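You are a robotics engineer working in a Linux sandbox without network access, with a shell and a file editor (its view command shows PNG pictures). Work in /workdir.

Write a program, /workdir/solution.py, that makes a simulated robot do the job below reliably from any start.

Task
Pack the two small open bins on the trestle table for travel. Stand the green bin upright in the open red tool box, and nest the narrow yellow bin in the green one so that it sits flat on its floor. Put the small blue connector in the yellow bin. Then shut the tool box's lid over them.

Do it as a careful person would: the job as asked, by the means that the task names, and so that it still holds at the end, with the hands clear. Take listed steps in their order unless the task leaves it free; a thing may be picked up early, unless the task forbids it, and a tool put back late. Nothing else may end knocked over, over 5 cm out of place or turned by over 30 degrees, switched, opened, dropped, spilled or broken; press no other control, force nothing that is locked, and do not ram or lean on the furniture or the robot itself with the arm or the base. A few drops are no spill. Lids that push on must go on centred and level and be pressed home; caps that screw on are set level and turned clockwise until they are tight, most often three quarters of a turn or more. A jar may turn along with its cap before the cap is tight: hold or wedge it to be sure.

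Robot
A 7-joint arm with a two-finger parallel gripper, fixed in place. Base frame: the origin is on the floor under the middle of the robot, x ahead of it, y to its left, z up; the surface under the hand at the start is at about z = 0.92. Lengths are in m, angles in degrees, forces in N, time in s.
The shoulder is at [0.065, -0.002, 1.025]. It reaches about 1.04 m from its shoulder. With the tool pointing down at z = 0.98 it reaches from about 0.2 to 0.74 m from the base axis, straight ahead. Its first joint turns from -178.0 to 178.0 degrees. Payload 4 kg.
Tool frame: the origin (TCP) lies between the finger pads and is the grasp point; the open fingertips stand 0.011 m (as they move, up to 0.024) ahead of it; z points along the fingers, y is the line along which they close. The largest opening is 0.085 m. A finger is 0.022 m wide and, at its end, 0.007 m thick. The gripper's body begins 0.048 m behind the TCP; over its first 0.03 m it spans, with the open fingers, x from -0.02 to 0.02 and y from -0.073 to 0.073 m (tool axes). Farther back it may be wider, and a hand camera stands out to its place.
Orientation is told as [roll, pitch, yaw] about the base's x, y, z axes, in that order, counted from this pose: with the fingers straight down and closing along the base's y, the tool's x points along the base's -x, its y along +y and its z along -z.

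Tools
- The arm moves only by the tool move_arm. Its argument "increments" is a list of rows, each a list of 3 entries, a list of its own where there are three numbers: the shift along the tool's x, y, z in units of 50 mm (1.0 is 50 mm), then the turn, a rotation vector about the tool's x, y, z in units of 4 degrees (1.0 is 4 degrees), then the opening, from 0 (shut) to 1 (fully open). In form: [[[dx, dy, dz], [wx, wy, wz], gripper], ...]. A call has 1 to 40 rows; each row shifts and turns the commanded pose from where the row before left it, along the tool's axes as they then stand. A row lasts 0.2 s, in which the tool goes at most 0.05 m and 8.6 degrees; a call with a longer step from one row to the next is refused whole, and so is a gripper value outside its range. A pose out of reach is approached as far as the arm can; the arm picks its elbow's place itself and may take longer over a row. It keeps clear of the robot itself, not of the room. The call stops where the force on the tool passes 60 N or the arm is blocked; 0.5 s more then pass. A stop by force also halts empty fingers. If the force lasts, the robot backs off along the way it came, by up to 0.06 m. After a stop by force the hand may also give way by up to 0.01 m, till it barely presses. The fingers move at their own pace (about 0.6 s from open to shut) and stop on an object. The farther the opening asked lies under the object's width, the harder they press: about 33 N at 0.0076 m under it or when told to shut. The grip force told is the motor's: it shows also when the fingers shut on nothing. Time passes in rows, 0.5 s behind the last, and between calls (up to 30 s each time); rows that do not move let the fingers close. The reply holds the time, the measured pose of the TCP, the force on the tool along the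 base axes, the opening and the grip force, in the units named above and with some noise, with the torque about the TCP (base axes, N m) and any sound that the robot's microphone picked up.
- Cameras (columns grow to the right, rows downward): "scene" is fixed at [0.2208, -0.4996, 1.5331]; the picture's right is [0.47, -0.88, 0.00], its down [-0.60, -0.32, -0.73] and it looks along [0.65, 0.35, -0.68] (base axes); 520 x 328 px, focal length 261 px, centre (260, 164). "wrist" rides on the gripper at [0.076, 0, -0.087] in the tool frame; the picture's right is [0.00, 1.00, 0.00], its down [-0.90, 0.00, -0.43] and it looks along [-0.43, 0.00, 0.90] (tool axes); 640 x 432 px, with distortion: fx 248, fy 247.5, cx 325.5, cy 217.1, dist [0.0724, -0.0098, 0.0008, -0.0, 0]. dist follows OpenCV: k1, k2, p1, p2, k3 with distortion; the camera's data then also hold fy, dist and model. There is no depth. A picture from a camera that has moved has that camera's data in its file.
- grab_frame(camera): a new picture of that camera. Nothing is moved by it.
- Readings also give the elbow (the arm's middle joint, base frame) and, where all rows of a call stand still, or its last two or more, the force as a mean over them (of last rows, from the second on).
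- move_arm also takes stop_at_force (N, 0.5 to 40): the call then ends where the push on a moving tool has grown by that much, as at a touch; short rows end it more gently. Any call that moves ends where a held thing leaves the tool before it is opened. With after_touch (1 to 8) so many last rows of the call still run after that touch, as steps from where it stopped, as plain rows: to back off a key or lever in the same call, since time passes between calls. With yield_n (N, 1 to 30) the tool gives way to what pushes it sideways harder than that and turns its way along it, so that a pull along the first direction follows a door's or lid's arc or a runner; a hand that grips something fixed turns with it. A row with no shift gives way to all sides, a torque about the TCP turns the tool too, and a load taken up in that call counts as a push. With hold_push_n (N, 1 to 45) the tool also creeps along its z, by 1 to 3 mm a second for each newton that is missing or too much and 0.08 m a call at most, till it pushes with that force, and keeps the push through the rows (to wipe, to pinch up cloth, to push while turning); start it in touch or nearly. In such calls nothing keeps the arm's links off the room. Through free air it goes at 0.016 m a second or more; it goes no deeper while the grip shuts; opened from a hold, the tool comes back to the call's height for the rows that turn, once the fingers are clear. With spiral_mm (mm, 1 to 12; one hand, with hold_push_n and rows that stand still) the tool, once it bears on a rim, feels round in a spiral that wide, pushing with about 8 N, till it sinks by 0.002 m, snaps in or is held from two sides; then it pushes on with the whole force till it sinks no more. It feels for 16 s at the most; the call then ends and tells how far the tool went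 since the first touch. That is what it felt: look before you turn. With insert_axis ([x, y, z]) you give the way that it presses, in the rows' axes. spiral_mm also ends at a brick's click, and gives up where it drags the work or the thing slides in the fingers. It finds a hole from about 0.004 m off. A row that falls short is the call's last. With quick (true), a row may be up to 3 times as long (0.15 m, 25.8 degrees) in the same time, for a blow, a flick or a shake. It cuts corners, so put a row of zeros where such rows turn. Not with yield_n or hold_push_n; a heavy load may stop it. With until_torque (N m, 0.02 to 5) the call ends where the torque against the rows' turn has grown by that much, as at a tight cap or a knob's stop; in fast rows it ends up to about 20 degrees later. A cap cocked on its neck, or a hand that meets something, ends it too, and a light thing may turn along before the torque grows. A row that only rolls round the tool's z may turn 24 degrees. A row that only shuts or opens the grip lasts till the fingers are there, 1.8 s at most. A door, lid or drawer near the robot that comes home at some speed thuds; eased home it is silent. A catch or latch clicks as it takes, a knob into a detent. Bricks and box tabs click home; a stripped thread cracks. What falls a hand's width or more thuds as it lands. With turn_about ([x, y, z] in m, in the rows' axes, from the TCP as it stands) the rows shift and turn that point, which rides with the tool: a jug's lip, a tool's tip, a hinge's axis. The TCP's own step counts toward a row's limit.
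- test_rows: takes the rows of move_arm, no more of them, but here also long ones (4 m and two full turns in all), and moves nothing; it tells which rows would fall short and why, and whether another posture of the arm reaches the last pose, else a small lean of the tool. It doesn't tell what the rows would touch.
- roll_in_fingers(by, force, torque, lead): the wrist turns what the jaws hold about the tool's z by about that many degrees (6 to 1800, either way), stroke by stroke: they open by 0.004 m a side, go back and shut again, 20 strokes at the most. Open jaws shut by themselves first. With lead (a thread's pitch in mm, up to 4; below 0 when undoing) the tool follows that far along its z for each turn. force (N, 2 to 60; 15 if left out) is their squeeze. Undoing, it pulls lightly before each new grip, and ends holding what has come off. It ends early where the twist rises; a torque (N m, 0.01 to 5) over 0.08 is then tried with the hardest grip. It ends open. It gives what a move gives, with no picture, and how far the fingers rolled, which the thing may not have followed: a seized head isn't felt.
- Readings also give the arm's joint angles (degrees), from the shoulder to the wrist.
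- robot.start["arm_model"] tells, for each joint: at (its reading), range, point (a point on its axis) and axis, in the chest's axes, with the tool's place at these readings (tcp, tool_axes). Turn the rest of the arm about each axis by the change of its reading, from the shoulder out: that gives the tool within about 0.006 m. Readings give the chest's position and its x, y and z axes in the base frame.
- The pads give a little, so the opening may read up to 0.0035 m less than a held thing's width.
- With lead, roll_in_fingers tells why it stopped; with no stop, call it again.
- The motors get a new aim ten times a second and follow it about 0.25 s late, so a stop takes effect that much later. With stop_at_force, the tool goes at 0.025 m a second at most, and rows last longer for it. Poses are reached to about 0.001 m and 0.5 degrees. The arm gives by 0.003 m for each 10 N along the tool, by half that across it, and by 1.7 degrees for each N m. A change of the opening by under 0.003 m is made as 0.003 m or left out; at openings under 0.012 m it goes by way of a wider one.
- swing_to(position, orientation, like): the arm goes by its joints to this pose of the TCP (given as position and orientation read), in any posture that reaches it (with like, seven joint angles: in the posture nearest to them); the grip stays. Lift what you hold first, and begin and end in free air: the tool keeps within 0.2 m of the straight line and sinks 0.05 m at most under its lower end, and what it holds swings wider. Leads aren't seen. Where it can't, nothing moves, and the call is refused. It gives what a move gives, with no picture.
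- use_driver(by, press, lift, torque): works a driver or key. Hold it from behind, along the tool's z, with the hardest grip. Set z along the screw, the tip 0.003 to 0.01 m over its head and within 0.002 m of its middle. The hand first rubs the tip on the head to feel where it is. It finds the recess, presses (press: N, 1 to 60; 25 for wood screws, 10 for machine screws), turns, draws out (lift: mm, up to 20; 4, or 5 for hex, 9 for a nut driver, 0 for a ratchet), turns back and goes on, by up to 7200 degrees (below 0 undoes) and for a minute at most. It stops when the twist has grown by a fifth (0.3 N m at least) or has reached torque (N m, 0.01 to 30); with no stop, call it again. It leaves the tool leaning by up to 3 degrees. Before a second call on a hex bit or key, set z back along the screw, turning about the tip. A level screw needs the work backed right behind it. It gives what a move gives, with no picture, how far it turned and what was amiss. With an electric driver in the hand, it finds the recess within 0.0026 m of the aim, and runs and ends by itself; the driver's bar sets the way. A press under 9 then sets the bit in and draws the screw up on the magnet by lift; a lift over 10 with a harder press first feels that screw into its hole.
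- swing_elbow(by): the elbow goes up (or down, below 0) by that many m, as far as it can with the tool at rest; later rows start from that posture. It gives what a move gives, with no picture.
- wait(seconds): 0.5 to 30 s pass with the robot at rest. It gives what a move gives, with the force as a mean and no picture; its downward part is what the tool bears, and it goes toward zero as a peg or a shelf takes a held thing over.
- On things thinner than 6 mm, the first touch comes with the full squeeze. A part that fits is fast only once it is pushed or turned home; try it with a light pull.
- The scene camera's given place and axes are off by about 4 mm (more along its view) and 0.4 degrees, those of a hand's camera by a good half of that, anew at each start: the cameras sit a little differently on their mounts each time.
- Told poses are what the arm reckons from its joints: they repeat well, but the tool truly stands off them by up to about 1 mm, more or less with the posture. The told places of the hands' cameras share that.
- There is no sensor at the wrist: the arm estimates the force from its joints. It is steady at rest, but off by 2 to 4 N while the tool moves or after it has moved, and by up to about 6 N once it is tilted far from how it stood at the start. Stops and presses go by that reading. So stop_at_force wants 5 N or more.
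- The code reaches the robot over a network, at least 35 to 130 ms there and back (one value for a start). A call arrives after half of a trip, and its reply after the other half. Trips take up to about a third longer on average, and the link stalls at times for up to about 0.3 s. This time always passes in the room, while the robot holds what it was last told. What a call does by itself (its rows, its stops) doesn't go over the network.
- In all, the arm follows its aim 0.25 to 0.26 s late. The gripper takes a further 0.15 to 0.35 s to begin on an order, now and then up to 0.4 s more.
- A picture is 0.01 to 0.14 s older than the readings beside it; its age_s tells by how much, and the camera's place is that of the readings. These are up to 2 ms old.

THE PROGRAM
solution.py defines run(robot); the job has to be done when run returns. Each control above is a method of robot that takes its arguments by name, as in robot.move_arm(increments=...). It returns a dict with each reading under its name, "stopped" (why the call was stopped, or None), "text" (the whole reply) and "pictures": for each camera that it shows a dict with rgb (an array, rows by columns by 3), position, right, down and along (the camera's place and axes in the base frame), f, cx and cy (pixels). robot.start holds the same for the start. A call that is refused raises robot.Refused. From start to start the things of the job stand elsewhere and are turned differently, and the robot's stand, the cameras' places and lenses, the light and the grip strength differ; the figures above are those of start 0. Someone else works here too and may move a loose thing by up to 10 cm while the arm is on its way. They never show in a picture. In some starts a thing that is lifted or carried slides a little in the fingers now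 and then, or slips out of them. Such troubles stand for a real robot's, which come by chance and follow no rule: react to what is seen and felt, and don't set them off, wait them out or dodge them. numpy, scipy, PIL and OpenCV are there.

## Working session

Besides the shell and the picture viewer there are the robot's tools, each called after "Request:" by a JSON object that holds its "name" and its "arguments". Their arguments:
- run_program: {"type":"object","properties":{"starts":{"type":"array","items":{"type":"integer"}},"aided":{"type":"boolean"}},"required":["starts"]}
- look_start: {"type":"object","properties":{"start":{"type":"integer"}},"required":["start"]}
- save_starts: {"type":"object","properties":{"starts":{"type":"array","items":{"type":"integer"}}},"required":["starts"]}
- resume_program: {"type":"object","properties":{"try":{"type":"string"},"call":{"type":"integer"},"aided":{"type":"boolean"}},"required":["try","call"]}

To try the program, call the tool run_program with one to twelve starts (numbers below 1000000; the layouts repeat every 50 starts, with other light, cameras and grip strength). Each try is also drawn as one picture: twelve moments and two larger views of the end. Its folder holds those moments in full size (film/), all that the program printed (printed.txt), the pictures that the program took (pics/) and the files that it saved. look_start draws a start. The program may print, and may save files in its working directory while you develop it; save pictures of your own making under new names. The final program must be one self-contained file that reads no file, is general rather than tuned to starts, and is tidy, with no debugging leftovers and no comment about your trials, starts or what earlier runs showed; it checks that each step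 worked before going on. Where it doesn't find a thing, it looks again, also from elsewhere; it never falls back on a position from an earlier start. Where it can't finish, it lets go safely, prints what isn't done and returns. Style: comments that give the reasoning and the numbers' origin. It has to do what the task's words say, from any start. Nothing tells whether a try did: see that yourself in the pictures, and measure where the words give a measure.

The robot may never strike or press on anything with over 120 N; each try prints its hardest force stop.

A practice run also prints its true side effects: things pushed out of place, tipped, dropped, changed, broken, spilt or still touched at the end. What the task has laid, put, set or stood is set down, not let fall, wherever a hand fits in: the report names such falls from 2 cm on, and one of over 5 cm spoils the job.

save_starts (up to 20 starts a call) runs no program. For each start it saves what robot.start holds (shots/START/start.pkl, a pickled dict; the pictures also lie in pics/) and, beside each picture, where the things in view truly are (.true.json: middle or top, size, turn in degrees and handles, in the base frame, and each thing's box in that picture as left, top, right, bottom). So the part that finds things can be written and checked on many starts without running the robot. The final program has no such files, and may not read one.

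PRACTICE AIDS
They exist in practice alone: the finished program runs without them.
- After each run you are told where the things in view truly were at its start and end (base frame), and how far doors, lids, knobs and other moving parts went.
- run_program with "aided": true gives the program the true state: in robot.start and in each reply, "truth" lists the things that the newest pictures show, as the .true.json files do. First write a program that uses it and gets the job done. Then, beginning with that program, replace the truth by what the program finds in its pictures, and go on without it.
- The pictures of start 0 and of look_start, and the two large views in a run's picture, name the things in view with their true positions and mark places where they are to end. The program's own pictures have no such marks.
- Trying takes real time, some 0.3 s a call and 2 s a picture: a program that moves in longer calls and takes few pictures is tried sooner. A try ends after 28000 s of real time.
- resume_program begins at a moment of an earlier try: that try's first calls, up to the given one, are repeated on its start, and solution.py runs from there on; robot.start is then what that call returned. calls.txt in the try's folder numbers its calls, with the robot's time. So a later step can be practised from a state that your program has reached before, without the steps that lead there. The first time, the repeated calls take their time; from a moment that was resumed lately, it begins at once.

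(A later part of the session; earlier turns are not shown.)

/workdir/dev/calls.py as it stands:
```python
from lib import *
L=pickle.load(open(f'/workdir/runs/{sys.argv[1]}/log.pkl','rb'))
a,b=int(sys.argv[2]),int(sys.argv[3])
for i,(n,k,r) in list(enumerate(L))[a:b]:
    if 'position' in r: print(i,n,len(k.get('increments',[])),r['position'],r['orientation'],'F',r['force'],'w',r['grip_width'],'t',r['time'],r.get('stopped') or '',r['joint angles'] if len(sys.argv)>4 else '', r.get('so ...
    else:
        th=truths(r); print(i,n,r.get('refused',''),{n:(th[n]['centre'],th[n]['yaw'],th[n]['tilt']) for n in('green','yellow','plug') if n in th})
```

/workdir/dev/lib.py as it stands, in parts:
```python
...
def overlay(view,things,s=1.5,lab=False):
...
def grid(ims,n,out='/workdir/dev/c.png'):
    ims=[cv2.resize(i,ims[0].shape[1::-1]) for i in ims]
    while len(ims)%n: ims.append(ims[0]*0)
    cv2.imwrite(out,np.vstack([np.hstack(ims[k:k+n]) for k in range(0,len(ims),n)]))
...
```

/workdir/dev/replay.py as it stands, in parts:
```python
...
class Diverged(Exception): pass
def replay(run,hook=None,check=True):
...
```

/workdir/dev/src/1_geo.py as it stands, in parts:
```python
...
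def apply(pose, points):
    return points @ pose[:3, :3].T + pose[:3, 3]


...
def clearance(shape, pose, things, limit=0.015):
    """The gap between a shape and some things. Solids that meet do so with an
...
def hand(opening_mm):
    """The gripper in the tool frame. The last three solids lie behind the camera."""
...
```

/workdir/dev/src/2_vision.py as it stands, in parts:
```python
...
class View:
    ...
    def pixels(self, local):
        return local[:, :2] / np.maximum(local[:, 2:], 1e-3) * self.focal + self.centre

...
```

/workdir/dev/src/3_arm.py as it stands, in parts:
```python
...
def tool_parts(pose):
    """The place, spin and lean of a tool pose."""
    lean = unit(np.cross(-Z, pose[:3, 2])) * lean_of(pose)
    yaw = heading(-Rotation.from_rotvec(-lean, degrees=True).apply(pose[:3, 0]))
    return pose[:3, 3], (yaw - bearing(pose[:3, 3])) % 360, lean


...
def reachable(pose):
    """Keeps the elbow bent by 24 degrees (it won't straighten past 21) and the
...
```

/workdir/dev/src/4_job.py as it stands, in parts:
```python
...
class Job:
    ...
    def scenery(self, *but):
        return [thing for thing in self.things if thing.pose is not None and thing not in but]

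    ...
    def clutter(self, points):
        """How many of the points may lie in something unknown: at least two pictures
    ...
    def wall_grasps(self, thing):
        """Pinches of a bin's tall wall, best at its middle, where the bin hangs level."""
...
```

```bash
cd /workdir/dev; awk '$1>=70 && $1<=83' ../runs/015_start28/trace.txt | grep -v "fit lid\|fit red" | cut -c1-130; python calls.py 015_start28 70 80 | cut -c1-200; python replay.py 015_start28 0.8 17 58 68 72 76 78
```

```text
70 lid 100 99.42
70 fit green  0.82 887 [0.0 0.7 -0.1 -0.0 -0.0 0.1] err [-1.1 1.3 -0.1] yaw -0.2 tilt 0.0/0
70 fit yellow 0.90 712 [0.0 -0.2 -0.0 0.0 0.0 -0.0] err [-1.5 0.1 0.7] yaw -0.6 tilt 0.0/0
70 fit blue c 0.00 0 [0.0 0.0 0.0 0.0 0.0 0.0] err [-0.5 -0.8 0.0] yaw 1.5 tilt 0.0/0
70 roomiest room/cost/clutter/spin/lean [8.0 8.2 0.0 215.8 0.0] 30.00
72 fit green  0.53 243 [0.8 -1.5 0.2 -0.0 -0.0 0.6] err [-1.1 -0.4 0.0] yaw 0.4 tilt 0.0/0
74 fit green  0.40 174 [-0.2 -1.0 0.1 0.0 0.0 -1.0] err [-1.8 -1.2 0.2] yaw -0.6 tilt 0.0/0
74 roomiest room/cost/clutter/spin/lean [8.0 8.2 0.0 216.9 0.0] 30.00
76 fit green  0.74 344 [-0.2 0.0 0.2 0.0 0.0 -0.3] err [-1.3 -0.3 0.2] yaw 0.1 tilt 0.0/0
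79 fit green  0.33 145 [0.0 -0.6 0.2 0.0 0.0 -0.6] err [-1.6 -0.8 0.4] yaw -0.5 tilt 0.0/0
79 roomiest room/cost/clutter/spin/lean [8.0 8.2 0.0 216.5 0.0] 30.00
81 fit green  0.67 311 [-0.2 -0.0 0.1 -0.0 -0.0 0.2] err [-1.5 -0.3 0.3] yaw 0.3 tilt 0.0/0
83 fit green  0.38 164 [0.3 -0.9 0.2 0.0 0.0 -0.9] err [-1.6 -1.2 0.4] yaw -0.6 tilt 0.0/0
83 roomiest room/cost/clutter/spin/lean [8.0 8.2 0.0 216.7 0.0] 30.00
70 grab_frame  {'green': ([0.391, 0.069, 0.96], -29.0, 0), 'yellow': ([0.353, -0.159, 0.947], 58.0, 0), 'plug': ([0.535, -0.331, 0.932], -141.0, 0)}
71 move_arm 34 [0.3127, 0.1183, 1.1092] [-0.2, -0.1, -119.4] F [1.1, -0.3, 2.3] w 0.0294 t 185.6   
72 grab_frame  {'green': ([0.391, 0.069, 0.96], -29.0, 0), 'yellow': ([0.353, -0.159, 0.947], 58.0, 0), 'plug': ([0.535, -0.331, 0.932], -141.0, 0)}
73 move_arm 5 [0.3123, 0.1158, 1.043] [-0.3, -0.1, -119.0] F [1.6, -1.8, 2.2] w 0.0294 t 187.7   
74 grab_frame  {'green': ([0.391, 0.069, 0.96], -29.0, 0), 'yellow': ([0.353, -0.159, 0.947], 58.0, 0), 'plug': ([0.535, -0.331, 0.932], -141.0, 0)}
75 move_arm 4 [0.3125, 0.1154, 1.1088] [0.0, 0.1, -118.9] F [0.8, -0.7, 2.4] w 0.0294 t 189.6   
76 grab_frame  {'green': ([0.391, 0.069, 0.96], -29.0, 0), 'yellow': ([0.353, -0.159, 0.947], 58.0, 0), 'plug': ([0.535, -0.331, 0.932], -141.0, 0)}
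77 move_arm 5 [0.3129, 0.1163, 1.0423] [-0.1, 0.0, -118.9] F [1.6, -1.5, 2.1] w 0.0294 t 191.6   
78 wait 0 [0.3127, 0.1162, 1.043] [0.0, 0.1, -118.9] F [1.2, -2.0, 3.2] w 0.0294 t 192.7   
79 grab_frame  {'green': ([0.391, 0.069, 0.96], -29.0, 0), 'yellow': ([0.353, -0.159, 0.947], 58.0, 0), 'plug': ([0.535, -0.331, 0.932], -141.0, 0)}
Trying again: the held thing left the tool.
Trying again: the green bin has to be stood on the table to take it by its tall wall.
Trying again: the green bin is not where it was a moment before.
Trying again: the green bin is not where it was a moment before.
Trying again: the green bin is not where it was a moment before.
Trying again: the green bin is not where it was a moment before.
Trying again: the green bin has to be stood on the table to take it by its tall wall.
Trying again: the held thing left the tool.
Done.
```

View /workdir/dev/c.png

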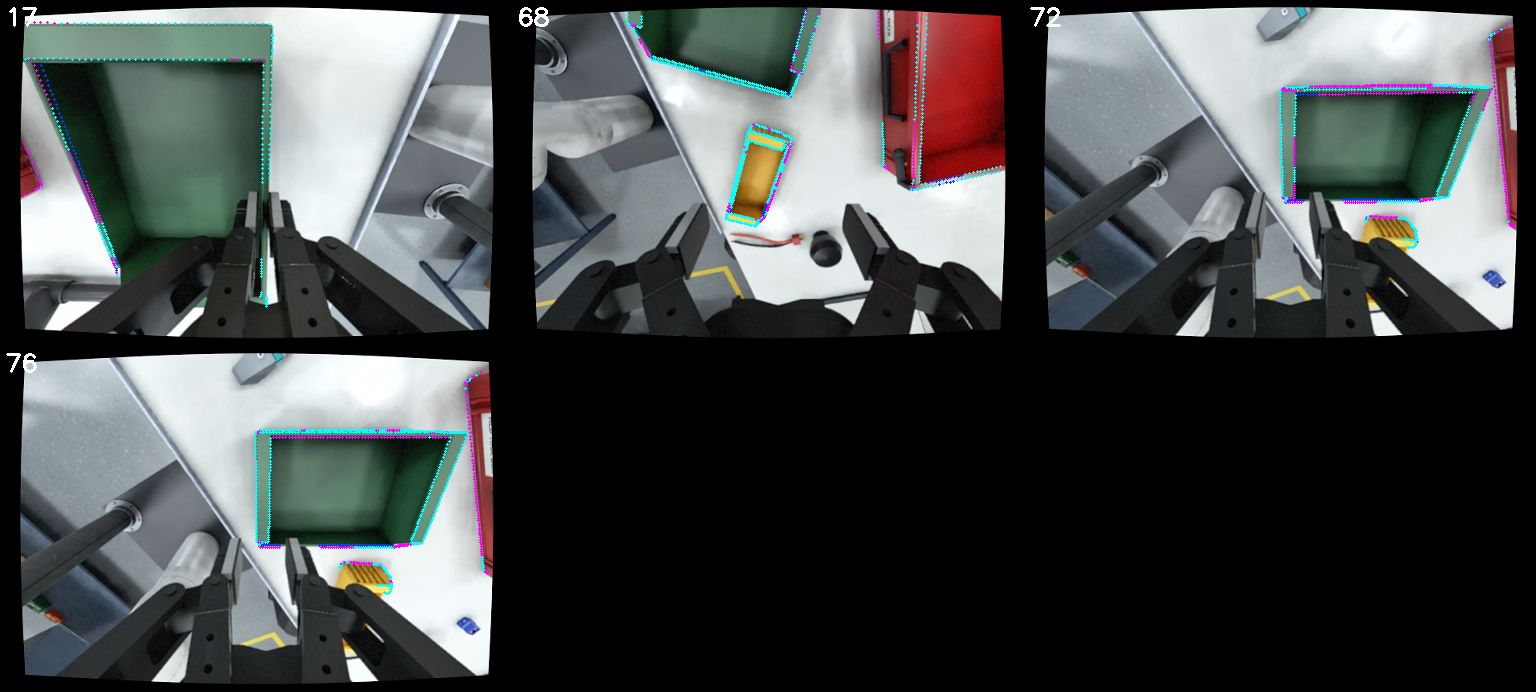

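```bash
cd /workdir/dev; cat > t21.py <<'EOF'
from replay import *
def hook(i,j,v):
    pass
oa=Job.approach; n=[0]
def na(s,thing):
    if len(lib.LOG)>int(sys.argv[2]):
        ims=[]
        for pose,o,c in list(s.wall_grasps(thing))[:2]:
            P=apply(pose,hand(24).points); print(reachable(pose),tool_parts(pose),c,clearance(hand(24),pose,s.scenery()),s.clutter(P))
            bad=np.array([s.clutter(p[None]) for p in P])>0
            print(apply(inv(pose),P[bad])[::8]*1000)
            for v in s.views:
                im=overlay(v,[],0.6); loc=apply(inv(v.pose),P[bad]); 
                for u,w in v.pixels(loc[loc[:,2]>.02]): cv2.circle(im,(int(u*.6),int(w*.6)),1,(0,0,255),-1)
                ims.append(im)
        grid(ims,4); raise Diverged('x')
    return oa(s,thing)
Job.approach=na
replay(sys.argv[1])
EOF
python t21.py 015_start28 69
```

```text
Trying again: the held thing left the tool.
Trying again: the green bin has to be stood on the table to take it by its tall wall.
True (array([0.43, 0.13, 0.99]), np.float64(310.6321827776258), array([ 0.,  0., -0.])) 0.7257343487645879 0.009999999999999995 96
[[  8.8   12.   -13.35]
 [ -8.8   19.   -20.35]
 [  8.8   27.   -12.35]
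 [ 11.    26.75  -5.6 ]
 [  2.25  16.   -14.28]
 [-13.5   18.19 -27.22]
 [ 13.5   17.75 -14.28]
 [ -7.31  26.5  -20.35]
 [  2.44  16.   -14.28]
 [  7.31  12.5  -20.35]
 [ 19.5   12.24 -22.73]
 [  8.8  -62.56 -75.56]]
True (array([0.43, 0.13, 0.99]), np.float64(130.63218277762581), array([ 0.,  0., -0.])) 0.27426565123541213 0.009999999999999995 102
[[-19.5   11.71 -27.49]
 [-11.    60.81 -63.44]
 [-11.   -19.5   -6.31]
 [-11.   -25.67 -13.68]
 [-11.   -26.58  -1.1 ]
 [-11.25 -23.   -14.28]
 [ -2.25 -16.   -14.28]
 [  6.75 -16.   -26.41]
 [ -2.44 -26.5  -20.35]
 [-12.19 -23.   -14.28]
 [ -7.31 -16.   -14.28]
 [ 19.5  -25.71 -27.49]
 [100.   -15.   -97.5 ]]
END Diverged('x')
```

View /workdir/dev/c.png

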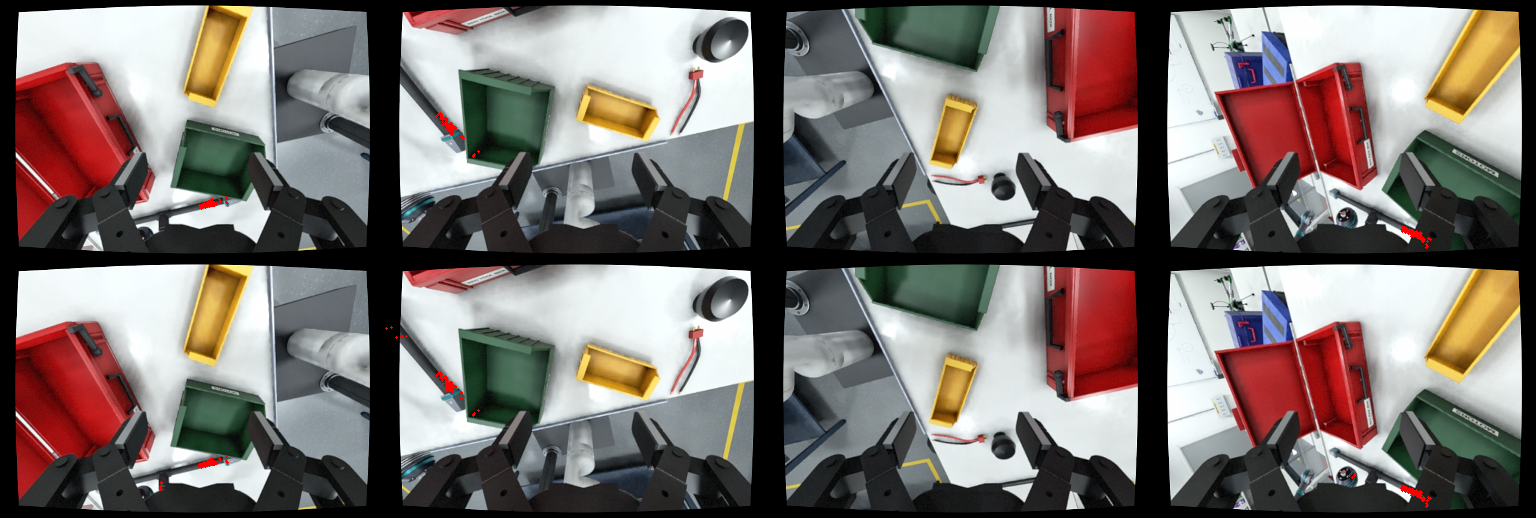

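```bash
cd /workdir/dev; wc -l src/*.py; cat src/1_geo.py; cat build.sh; cat final.py
```

```text
  261 src/1_geo.py
  315 src/2_vision.py
  134 src/3_arm.py
  609 src/4_job.py
 1319 total
"""Packs two parts bins and a connector into the red tool box and shuts its lid.

Every thing is a small model made of convex solids. Its pose is found by laying
that model over the pictures: roughly by colour, then finely by its edges. The
same models tell where the hand has room. Each step measures before it acts,
measures again afterwards, and is repeated if the result is not what was meant.

Poses are 4x4 matrices in the base frame, lengths are in m and angles in
degrees. Only the models' dimensions, measured from close pictures, are in mm.
"""
import collections
import functools
import itertools

import cv2
import numpy as np
from numpy.linalg import inv, norm
from scipy.spatial import ConvexHull
from scipy.spatial.transform import Rotation

MM = 0.001
X, Y, Z = np.eye(3)


class Setback(Exception):
    """A step did not go as planned; the text says what was seen or felt."""


# ------------------------------------------------------------------ geometry

def frame(place=(0, 0, 0), axes=np.eye(3)):
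    pose = np.eye(4)
    pose[:3, :3], pose[:3, 3] = axes, place
    return pose


def turn(axis, degrees, about=np.zeros(3)):
    axes = Rotation.from_rotvec(np.radians(degrees) * axis).as_matrix()
    return frame(about - axes @ about, axes)


def twist(six):
    """A small move: three shifts, then a rotation vector in radians."""
    return frame(six[:3], Rotation.from_rotvec(six[3:]).as_matrix())


def raised(pose, height):
    return frame(height * Z) @ pose


def apply(pose, points):
    return points @ pose[:3, :3].T + pose[:3, 3]


def rotation_vector(pose):
    return Rotation.from_matrix(pose[:3, :3]).as_rotvec(degrees=True)


def unit(vector):
    return vector / (norm(vector) + 1e-12)


def angle_between(a, b):
    return np.degrees(np.arctan2(norm(np.cross(a, b)), a @ b))


def heading(vector):
    return np.degrees(np.arctan2(vector[1], vector[0]))


def close(a, b, distance, degrees):
    step = inv(a) @ b
    return norm(step[:3, 3]) < distance and norm(rotation_vector(step)) < degrees


def block(x0, x1, y0, y1, z0, z1):
    return np.array(list(itertools.product((x0, x1), (y0, y1), (z0, z1)))) * MM


def prism(x0, x1, section):
    section = np.array(section, float)
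    section = section[ConvexHull(section).vertices]
    return np.array([(x, y, z) for x in (x0, x1) for y, z in section]) * MM


def faces_and_edges(corners, spacing):
    """A convex solid's face planes, points along its edges and their directions."""
    planes = ConvexHull(corners).equations
    planes = planes[np.unique(planes.round(5), axis=0, return_index=True)[1]]
    on = np.abs(corners @ planes[:, :3].T + planes[:, 3]) < 1e-6
    points, directions = [], []
    for i, j in itertools.combinations(range(len(corners)), 2):
        edge = corners[j] - corners[i]
        if (on[i] & on[j]).sum() >= 2:
            count = int(np.ceil(norm(edge) / spacing))
            points += [corners[i] + edge * (k + 0.5) / count for k in range(count)]
            directions += [edge / norm(edge)] * count
    return planes, np.array(points), np.array(directions)


class Shape:
    """A union of convex solids, each given by its corners. Fittings are solids that
    only enclose some part, so their edges are not looked for in pictures."""

    def __init__(self, solids, spacing=3 * MM, fittings=()):
        self.solids, self.corners, self.spacing = solids, np.vstack(solids), spacing
        self.planes, self.edges, directions = zip(*(faces_and_edges(s, spacing) for s in (*solids, *fittings)))
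        self.points, self.directions = np.vstack(self.edges), np.vstack(directions)
        self.true_edge = np.arange(len(self.points)) < sum(map(len, self.edges[:len(solids)]))
        low, high = self.points.min(0), self.points.max(0)
        self.middle, self.size = (low + high) / 2, high - low
        # The silhouette is the hull of these points. Those between the corners
        # stand in for corners that lie behind a close camera.
        rim = self.corners[ConvexHull(self.corners).vertices]
        self.outline = np.vstack([rim, faces_and_edges(rim, 0.04)[1]])

    def cast(self, eye, rays):
        """At what multiple of each ray the shape is first met, and its normal there."""
        nearest, normals = np.full(len(rays), np.inf), np.zeros((len(rays), 3))
        for planes in self.planes:
            rate = rays @ planes[:, :3].T
            rate[np.abs(rate) < 1e-12] = 1e-12
            when = -(planes[:, :3] @ eye + planes[:, 3]) / rate
            entries = np.where(rate < 0, when, -np.inf)
            enter, leave = entries.max(1), np.where(rate > 0, when, np.inf).min(1)
            hit = (enter < leave) & (enter > 0) & (enter < nearest)
            nearest[hit], normals[hit] = enter[hit], planes[entries[hit].argmax(1), :3]
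        return nearest, normals

    def distance(self, points, limit):
        """How near the points come (never too high; below 0 inside), up to limit."""
        points = points[(np.abs(points - self.middle) < self.size / 2 + limit).all(1)]
        return min((points @ p[:, :3].T + p[:, 3]).max(1).min(initial=limit) for p in self.planes)


def clearance(shape, pose, things, limit=0.015):
    """The gap between a shape and some things. Solids that meet do so with an
    edge of one of them, so it is enough to test the edges both ways."""
    gap = limit
    for thing in things:
        relative = inv(thing.pose) @ pose
        gap = thing.shape.distance(apply(relative, shape.points), gap) if gap > 0 else gap
        gap = shape.distance(apply(inv(relative), thing.shape.points), gap) if gap > 0 else gap
    return gap


# -------------------------------------------------------------------- models

TABLE_TOP = 0.92     # as the robot's description gives it
WALL = 4 * MM        # a bin's walls
LEDGE = 14 * MM      # the width of the ledges on its ends
BIN_FLOOR = 3 * MM
BOX_FLOOR = 7 * MM


def parts_bin(length, width, height, ledge_from, front):
    """A stacking bin by its half length and half width, from the middle of its
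    foot. The tall wall is at +y and the low one at -y. Both ends carry a ledge
    that stands 7 mm inward and 3 mm outward; the +x end has ribs below it."""
    body = length - 3
    solids = [block(-body, body, -width, width, 0, 3),
              block(-body, body, width - 4, width, 0, height),
              block(-body, body, -width, 4 - width, 0, front),
              block(body, length, ledge_from + 3, width - 3, 2, height - 4)]
    end = [(-width, 0), (width, 0), (width, height), (ledge_from, height), (-width, front - 2)]
    for side in (1, -1):
        solids += [prism(side * (body - 4), side * body, end),
                   block(side * (length - 14), side * length, ledge_from, width, height - 4, height)]
    return Shape(solids)


def tool_box():
    """The box from the middle of its foot, with the hinge at +y."""
    solids = [block(-160, 160, -100, 100, 0, 7)]
    for side in (1, -1):
        solids += [block(-160, 160, side * 93, side * 100, 0, 79),
                   block(side * 154.5, side * 160, -100, 100, 0, 79),
                   block(-161.6, 161.6, side * 93, side * 101.7, 79, 87),
                   block(side * 154.5, side * 161.6, -101.7, 101.7, 79, 87)]
    handle, open_latch = block(-42, 56, -125, -100, 35, 62), block(100, 162, -118, -102, 55, 82)
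    return Shape(solids, 5 * MM, fittings=[handle, open_latch])


def box_lid():
    """The shut lid from the middle of its hinge: a tray with a tab in front."""
    return Shape([block(-160, 160, -202, -2, 33, 39),
                  block(-160, 160, -202, -196, 2, 39), block(-160, 160, -8, -2, 2, 39),
                  block(-160, -154, -202, -2, 2, 39), block(154, 160, -202, -2, 2, 39),
                  block(-68, 2, -218, -202, 22, 30)],
                 5 * MM, fittings=[block(88, 104, -216, -202, 8, 20)])    # the latch's peg


def connector():
    """A bevelled body with a narrower shroud on top."""
    bevelled = [(x, y) for a, b in ((11.5, 6), (8.5, 8.7)) for x in (a, -a) for y in (b, -b)]
    body = np.array([(x, y, z) for x, y in bevelled for z in (0, 12)]) * MM
    return Shape([body, block(-10.5, 10.5, -6.7, 6.7, 12, 24)], 1.5 * MM)


def fingertip(opening):
    """How far the fingertips stand ahead of the TCP: they ride on 57.5 mm links,
    which gives the robot's stated 0.011 m when open and 0.024 m when shut."""
    return np.sqrt(0.0575 ** 2 - (opening / 2 - 0.0057) ** 2) - 0.033


@functools.lru_cache(maxsize=None)
def hand(opening_mm):
    """The gripper in the tool frame. The last three solids lie behind the camera."""
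    h, tip = opening_mm / 2, fingertip(opening_mm * MM) / MM
    joint, crank = tip - 44.5, 0.8 * (1 - opening_mm / 85)
    knee = (30.6 + 31.5 * np.cos(crank) + 3.7 * np.sin(crank),
            -83.5 + 31.5 * np.sin(crank) - 3.7 * np.cos(crank))

    def link(half, *ends):
        return prism(-half, half, [(y + 7 * np.cos(a), z + 7 * np.sin(a))
                                   for y, z in ends for a in np.arange(6) * np.pi / 3])

    finger = [block(-11, 11, h, h + 7.5, tip - 37.5, tip),
              prism(-11, 11, [(h + 7, tip - 7.5), (h + 14, tip - 9.5), (h + 15, joint + 8), (h + 7, joint)]),
              link(13.5, (h + 7.5, joint), (h + 25, joint - 6.5)),
              link(19.5, (h + 7.5, joint), (13.2, -77.5)),
              link(11, (h + 25, joint - 6.5), knee),
              link(11, knee, (30.6, -83.5))]
    return Shape(finger + [solid * (1, -1, 1) for solid in finger] + [
        block(-30, 30, -38, 38, -140, -66),            # palm
        block(60, 100, -15, 15, -120, -70),            # camera
        block(-65, -30, -25, 25, -140, -75),           # plug housing
        block(-46, 80, -46, 46, -260, -125)], 5 * MM)  # wrist


HINGE = frame((0, 0.102, 0.087))
LID_OPEN = 100     # the lid's stop


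def lid_at(box_pose, degrees):
    return box_pose @ HINGE @ turn(X, -degrees)


class Thing:
    """Something on the table. Its pose is None while its place is not known."""

    def __init__(self, name, colour, shape, floor=None):
        self.name, self.colour, self.shape, self.floor = name, colour, shape, floor
        self.pose = None

    @property
    def middle(self):
        return apply(self.pose, self.shape.middle)

    @property
    def tilt(self):
        return angle_between(self.pose[:3, 2], Z)

    def heights(self, pose=None):
        """Its lowest and highest point, where it is or at the given pose."""
        z = apply(self.pose if pose is None else pose, self.shape.corners)[:, 2]
        return z.min(), z.max()

    def encloses(self, place):
        """Whether the place lies over its foot."""
        return (np.abs(apply(inv(self.pose), place)[:2]) < self.shape.corners.max(0)[:2]).all()
#!/bin/bash
# build.sh [python lines that set WHO,YR,SEED and more]
cd /workdir/dev; cat src/*.py devwrap.py > ../solution.py
if [ -n "$1" ]; then cat inject.py >> ../solution.py; echo "$1" >> ../solution.py; fi
python -c "import ast;ast.parse(open('/workdir/solution.py').read())"
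import re,glob,ast
s=''.join(open(f).read() for f in sorted(glob.glob('/workdir/dev/src/*.py')))
s=re.sub(r'\n#DEV\n.*?#END\n','',s,flags=re.S)
s='\n'.join(l for l in s.split('\n') if not l.strip().startswith('trace(') and not l.rstrip().endswith('#DEV'))
s=re.sub(r'([^\n])\n\n(# -{10})',r'\1\n\n\n\2',s)
ast.parse(s)
assert 'trace' not in s and 'DEV' not in s and 'truth' not in s
open('/workdir/solution.py','w').write(s)
print(len(s.split('\n')),'lines; longest',max(map(len,s.split('\n'))))
```

```bash
cd /workdir/dev; cat src/2_vision.py
```

```text
# -------------------------------------------------------------------- vision

OTHER, TABLE, RED, YELLOW, GREEN, BLUE, HIDDEN = range(7)


def classify(rgb):
    """Labels the pixels by their colour ratios, which hardly change with shade."""
    smooth = cv2.GaussianBlur(rgb, (0, 0), 0.8)
    # Colour casts are under 10 %, so the brightest nearly grey pixels are white.
    grey = smooth[(smooth.min(2) > 0.75 * smooth.max(2)) & (smooth.min(2) > 120)]
    white = np.full(3, 220.0)
    if len(grey) > 2000:
        white = np.median(grey[grey.sum(1) >= np.median(grey.sum(1))], axis=0)
    level = smooth / white
    r, g, b = np.log(level + 0.03).transpose(2, 0, 1)    # 0.03 calms the grain in the dark
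    redness, blueness = r - g, b - g
    # The limits lie about half way between grey and each thing's measured ratios.
    label = np.full(r.shape, OTHER, np.uint8)
    label[(np.hypot(redness, blueness) < 0.3) & (level.min(2) > 0.3)] = TABLE
    label[(redness > 0.7) & (np.abs(blueness) < 0.45)] = RED
    label[(redness > 0) & (blueness < -0.55)] = YELLOW
    label[(redness < -0.17) & (blueness < -0.1)] = GREEN
    label[(blueness > 0.4) & (redness > -0.9)] = BLUE
    return label


class Camera:
    """Holds a camera's mounting error: its true pose, seen from the told one."""

    def __init__(self):
        self.error = np.eye(4)


class View:
    """One picture, freed of lens distortion and labelled by colour."""

    def __init__(self, shot, camera):
        self.camera, self.wobble = camera, np.eye(4)
        self.focal = np.array([shot["f"], shot.get("fy", shot["f"])])
        self.centre = np.array([shot["cx"], shot["cy"]])
        axes = np.array([shot["right"], shot["down"], shot["along"]]).T
        self.told = frame(shot["position"], Rotation.from_matrix(axes).as_matrix())
        lens = frame((*self.centre, 0), np.diag([*self.focal, 1]))[np.ix_((0, 1, 3), (0, 1, 3))]
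        bend = np.array(shot.get("dist", np.zeros(5)), float)
        rgb = shot["rgb"].astype(np.float32)
        self.rgb = cv2.undistort(rgb, lens, bend)
        self.label = classify(self.rgb)
        self.hidden = cv2.undistort(np.ones_like(rgb[..., 0]), lens, bend) < 0.99
        self.hide(self.hidden)

    @property
    def pose(self):
        return self.told @ self.camera.error @ self.wobble

    def hide(self, mask):
        self.label[mask] = HIDDEN
        # Edges are searched for some pixels around, so they keep further off.
        self.hidden = cv2.dilate((self.label == HIDDEN).astype(np.uint8), np.ones((7, 7))) > 0

    def pixels(self, local):
        return local[:, :2] / np.maximum(local[:, 2:], 1e-3) * self.focal + self.centre

    def lookup(self, image, pixels, outside):
        column, row = np.rint(pixels).astype(int).T
        inside = (column >= 0) & (column < image.shape[1]) & (row >= 0) & (row < image.shape[0])
        values = np.full(len(pixels), outside, image.dtype)
        values[inside] = image[row[inside], column[inside]]
        return values

    def cover(self, outlines, pose):
        """The pixels that convex bodies cover, as a window and a mask within it."""
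        relative = inv(self.pose) @ pose
        hulls = []
        for outline in outlines:
            local = apply(relative, outline)
            local = local[local[:, 2] > 0.01]
            if len(local) > 2:
                hulls.append(cv2.convexHull(self.pixels(local).astype(np.float32))[:, 0])
        spread = np.vstack(hulls) if hulls else np.zeros((1, 2))
        size = self.label.shape[::-1]
        low = np.clip(spread.min(0), 0, size).astype(int)
        high = np.clip(spread.max(0) + 2, low, size).astype(int)
        mask = np.zeros((high - low)[::-1], np.uint8)
        for hull in hulls if mask.size else ():
            cv2.fillConvexPoly(mask, np.rint((hull - low) * 8).astype(np.int32), 1, shift=3)
        return (slice(low[1], high[1]), slice(low[0], high[0])), mask

    def hide_body(self, outlines, pose):
        window, mask = self.cover(outlines, pose)
        whole = np.zeros(self.label.shape, np.uint8)
        whole[window] = mask
        self.hide(cv2.dilate(whole, np.ones((7, 7))) > 0)

    def blobs(self, thing, height):
        """Where patches of the thing's colour and of about its size lie at a height."""
        mask = cv2.morphologyEx((self.label == thing.colour).astype(np.uint8),
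                                cv2.MORPH_CLOSE, np.ones((5, 5)))
        _, _, stats, centres = cv2.connectedComponentsWithStats(mask)
        eye = self.pose[:3, 3]
        for k in 1 + np.argsort(-stats[1:, cv2.CC_STAT_AREA])[:12]:
            ray = self.pose[:3, :3] @ np.append((centres[k] - self.centre) / self.focal, 1)
            if ray[2] < -0.15 and stats[k, cv2.CC_STAT_AREA] >= 12:
                depth = (height - eye[2]) / ray[2]
                area = stats[k, cv2.CC_STAT_AREA] * (depth / self.focal[0]) ** 2
                # It may be mostly hidden, or show its sides as well as its top.
                if 0.08 < area / np.prod(np.sort(thing.shape.size)[1:]) < 5:
                    yield eye + depth * ray


def colour_score(views, colour, outlines):
    """A function of the pose: own colour under the silhouette counts for it, bare
    table against it, and other colours, which may stand in front, a little against."""
    worth = np.full(HIDDEN + 1, -0.3, np.float32)
    worth[[colour, TABLE, HIDDEN]] = 1, -1, 0
    maps = [worth[view.label] for view in views]

    def score(pose):
        covers = (view.cover(outlines, pose) for view in views)
        return sum(float((m[window] * mask).sum()) for m, (window, mask) in zip(maps, covers))
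    return score


def climb(score, pose, moves, scales):
    """Hill climbing along some moves (twists in the thing's frame), in shrinking steps."""
    best = score(pose)
    for scale in scales:
        steps = [twist(sign * scale * move) for move in moves for sign in (1, -1)]
        for _ in range(20):
            value, step = max(((score(pose @ s), s) for s in steps), key=lambda pair: pair[0])
            if value <= best:
                break
            best, pose = value, pose @ step
    return best, pose


def find_edges(view, thing, others, reach):
    """Looks up to reach pixels to both sides of each visible model edge for the real
    one. Only two kinds of edge show in any light: the silhouette, and the border of
    an upward face, which is lit better than what lies beside it. Returns the model
    points, the pixels found, the edge normals, their weights and the weight of all
    the points that were looked for."""
    shape, relative = thing.shape, inv(view.pose) @ thing.pose
    eye = inv(relative)[:3, 3]
    local = apply(relative, shape.points)
    hidden = view.lookup(view.hidden, view.pixels(local), True)
    keep = np.flatnonzero(shape.true_edge & (local[:, 2] > 0.02) & ~hidden)
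    for body in (thing, *others):
        to_body = inv(body.pose) @ thing.pose
        rays = (shape.points[keep] - eye) @ to_body[:3, :3].T
        free = body.shape.cast(apply(to_body, eye), rays)[0]
        keep = keep[free > 1 - (0.3 if body is thing else 2) * MM / norm(rays, axis=1)]
    points, rays = shape.points[keep], shape.points[keep] - eye
    pixels = view.pixels(local[keep])

    # What the rays one pixel to either side meet tells the kind of edge.
    aside = np.cross(rays, shape.directions[keep])
    aside *= (norm(rays, axis=1) / (norm(aside, axis=1) + 1e-12) / view.focal[0])[:, None]
    (depth_a, face_a), (depth_b, face_b) = shape.cast(eye, rays + aside), shape.cast(eye, rays - aside)
    solid_a, solid_b = np.isfinite(depth_a), np.isfinite(depth_b)
    top_a = (face_a @ thing.pose[2, :3] > 0.9) & (np.abs(depth_a - 1) < 0.03)
    top_b = (face_b @ thing.pose[2, :3] > 0.9) & (np.abs(depth_b - 1) < 0.03)
    rim = solid_a != solid_b
    use = rim | (solid_a & solid_b & (top_a != top_b) & (thing.colour != BLUE))    # the connector's top is black
    outward = aside * np.where(np.where(rim, solid_a, top_a), -1, 1)[:, None]
    points, pixels, outward, rim = points[use], pixels[use], outward[use], rim[use]
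    if not len(points):
        return points, pixels, pixels, np.zeros(0), 0
    along = view.pixels(apply(relative, points + shape.spacing * shape.directions[keep][use])) - pixels
    weights = np.minimum(norm(along, axis=1) / 5, 1)    # points under 5 pixels apart share their pixels
    along /= norm(along, axis=1)[:, None] + 1e-12
    normals = along[:, ::-1] * (-1, 1)
    normals *= np.sign(((view.pixels(apply(relative, points + outward)) - pixels) * normals).sum(1))[:, None]

    # Colour profiles across the edge in half pixels, averaged along it against grain.
    offsets = np.arange(-reach - 1.5, reach + 1.51, 0.5)
    across = pixels[:, None] + offsets[:, None] * normals[:, None]
    profile = np.mean([cv2.remap(view.rgb, (across + k * along[:, None]).astype(np.float32), None,
                                 cv2.INTER_LINEAR, borderMode=cv2.BORDER_REPLICATE)
                       for k in range(-2, 3)], axis=0)
    change, offsets = profile[:, 3:] - profile[:, :-3], (offsets[3:] + offsets[:-3]) / 2
    strength = np.where(rim[:, None], norm(change, axis=2), np.maximum(-change.sum(2) / 3 ** 0.5, 0))
    crest = (strength[:, 1:-1] >= strength[:, :-2]) & (strength[:, 1:-1] > strength[:, 2:])
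    best = 1 + (crest * strength[:, 1:-1] * np.exp(-0.5 * (offsets[1:-1] / reach) ** 2)).argmax(1)
    before, peak, after = (strength[np.arange(len(best)), best + k] for k in (-1, 0, 1))
    offset = offsets[best] + 0.25 * (before - after) / np.minimum(before - 2 * peak + after, -1e-6)
    found = pixels + offset.clip(-2 * reach, 2 * reach)[:, None] * normals
    # A step of 6 grey levels is well above the averaged grain. Just inside it must
    # lie the thing's own colour or deep shade, which rules out its neighbours' edges.
    inside = [view.lookup(view.label, found - k * normals, HIDDEN) for k in (2, 4)]
    good = (peak > 6) & crest.any(1)
    good &= (inside[0] == thing.colour) | (inside[1] == thing.colour) | (inside[1] == OTHER)
    return points[good], found[good], normals[good], weights[good], weights.sum()


def freedom(shifts_mm, turns, about=np.zeros(3)):
    """How far a fit may move a thing along and about its own axes, as twists."""
    spins = np.diag(np.radians(turns))
    moves = np.vstack([np.hstack([np.diag(shifts_mm) * MM, np.zeros((3, 3))]),
                       np.hstack([np.cross(about, spins), spins])])
    return moves[norm(moves, axis=1) > 0]


def sliding(pose):
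    """The freedom of a thing that rests on something level, whichever way up it is."""
    return freedom((20, 20, 0.3), (0, 0, 10)) @ np.kron(np.eye(2), pose[:3, :3])


LOOSE = freedom((20, 20, 20), (10, 10, 10))
HINGED = freedom((0, 0, 0), (10, 0, 0))
MOUNT_PLAY = freedom((3, 3, 4), (0.3, 0.3, 0.3))          # the stated error of the hand's camera
ARM_PLAY = freedom((0.6, 0.6, 0.6), (0.1, 0.1, 0.1))      # and of the arm, which differs with its posture


def refine(views, moves, scenery, camera=None, reaches=(8, 5, 3, 2, 2)):
    """Fits things ({thing: its freedom}) to the edges in the views, by robust least
    squares. Several views may each wobble a little to agree; given a camera, its
    mounting error is fitted too. Returns for each thing the share and the number
    of its visible edge points that end within a pixel of a real edge."""
    things = list(moves)
    bases = {**moves, "mount": MOUNT_PLAY * bool(camera), **dict.fromkeys(views, ARM_PLAY * (len(views) > 1))}
    ends = np.cumsum([len(basis) for basis in bases.values()])
    spans = {key: slice(end - len(bases[key]), end) for key, end in zip(bases, ends)}
    starts, mount = [thing.pose for thing in things], camera and camera.error
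    state = np.zeros(ends[-1])

    def update():
        steps = {key: twist(state[spans[key]] @ bases[key]) for key in bases}
        for thing, start in zip(things, starts):
            thing.pose = start @ steps[thing]
        for view in views:
            view.wobble = steps[view]
        if camera:
            camera.error = mount @ steps["mount"]

    update()
    for reach in reaches:
        matches = [(thing, view, find_edges(view, thing, [t for t in scenery if t is not thing], reach))
                   for thing in things for view in views]
        for _ in range(3):
            normal, pull = np.eye(len(state)), -state
            hits, tried = dict.fromkeys(things, 0), dict.fromkeys(things, 1)
            for thing, view, (points, found, normals, weights, total) in matches:
                relative = inv(view.pose) @ thing.pose
                local = apply(relative, points)
                miss = ((view.pixels(local) - found) * normals).sum(1)
                slope = normals * view.focal / local[:, 2:]
                slope = np.column_stack([slope, -(slope * local[:, :2]).sum(1) / local[:, 2]])
                own = slope @ relative[:3, :3]
                rows = np.zeros((len(points), len(state)))
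                rows[:, spans[thing]] = np.hstack([own, np.cross(points, own)]) @ bases[thing].T
                for key in ("mount", view):
                    rows[:, spans[key]] = -np.hstack([slope, np.cross(local, slope)]) @ bases[key].T
                # Neighbouring points err alike, so each counts as if good to only 1.5 pixels.
                weight = weights / 1.5 ** 2 / (1 + (4 * miss / reach) ** 2)
                normal += rows.T @ (rows * weight[:, None])
                pull -= rows.T @ (weight * miss)
                hits[thing] += weights[np.abs(miss) < 1].sum()
                tried[thing] += total
            state += np.linalg.solve(normal, pull)
            update()
    return {thing: (hits[thing] / tried[thing], hits[thing]) for thing in things}


def seeds_for(views, thing, height):
    """The distinct places within the arm's reach where the thing's colour is seen."""
    seeds = []
    for place in (p for view in views for p in view.blobs(thing, height)):
        if norm(place[:2]) < 1 and all(norm(place - seed) > thing.shape.size[0] / 4 for seed in seeds):
            seeds.append(place)
    return seeds


def best_distinct(tries, count):
    """The poses of the best (score, pose), leaving out repeats and those of no worth."""
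    poses = []
    for value, pose in sorted(tries, key=lambda pair: -pair[0]):
        if value > 0 and not any(close(pose, other, 0.01, 10) for other in poses):
            poses.append(pose)
    return poses[:count]


def level_poses(views, thing, level_at, lying=np.eye(4), outlines=None):
    """Poses on a level surface that explain the thing's colour in the views, best
    first. level_at tells that surface's height at a place."""
    shape = thing.shape
    score = colour_score(views, thing.colour, outlines or [shape.outline])
    bottom, middle = apply(lying, shape.corners)[:, 2].min(), apply(lying, shape.middle)
    lying = frame((-middle[0], -middle[1], -bottom)) @ lying

    def level_score(pose):
        return score(pose @ lying)

    moves = freedom(np.array([1, 1, 0]) * shape.size[0] / 8 / MM, (0, 0, 10))
    tries = [climb(level_score, frame((*seed[:2], level_at(seed))) @ turn(Z, yaw), moves[:2], (1,))
             for seed in seeds_for(views, thing, TABLE_TOP + middle[2] - bottom) for yaw in range(0, 360, 30)]
    tries = [climb(level_score, raised(pose, level_at(pose[:3, 3]) - pose[2, 3]), moves, (1, 0.4, 0.15))
             for _, pose in sorted(tries, key=lambda pair: -pair[0])[:4]]
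    return [pose @ lying for pose in best_distinct(tries, 3)]


def tumbled_poses(views, thing):
    """The same for a bin that may lie any way up and on anything; it takes several
    views. A half turn about any axis hardly changes the convex silhouette, so that
    serves to search half of all attitudes, and the true one to try the half turns."""
    shape, moves = thing.shape, freedom((20, 20, 20), (10, 10, 10))
    score = colour_score(views, thing.colour, [shape.outline - shape.middle])
    seeds = seeds_for(views, thing, TABLE_TOP + 0.06)    # about the middle of a bin that leans on the box
    tries = [climb(score, frame(seed) @ turn(Z, yaw) @ turn(X, roll), moves[:3], (1,))
             for seed in seeds for yaw in range(0, 180, 30) for roll in range(0, 180, 30)]
    tries = [climb(score, pose, moves, (1, 0.4)) for pose in best_distinct(tries, 10)]
    score = colour_score(views, thing.colour, [solid - shape.middle for solid in shape.solids])
    flips = [np.eye(4)] + [turn(axis, 180) for axis in (X, Y, Z)]
    tries = [climb(score, pose @ flip, moves, (0.4, 0.15)) for pose in best_distinct(tries, 3) for flip in flips]
    return [pose @ frame(-shape.middle) for pose in best_distinct(tries, 8)]
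```

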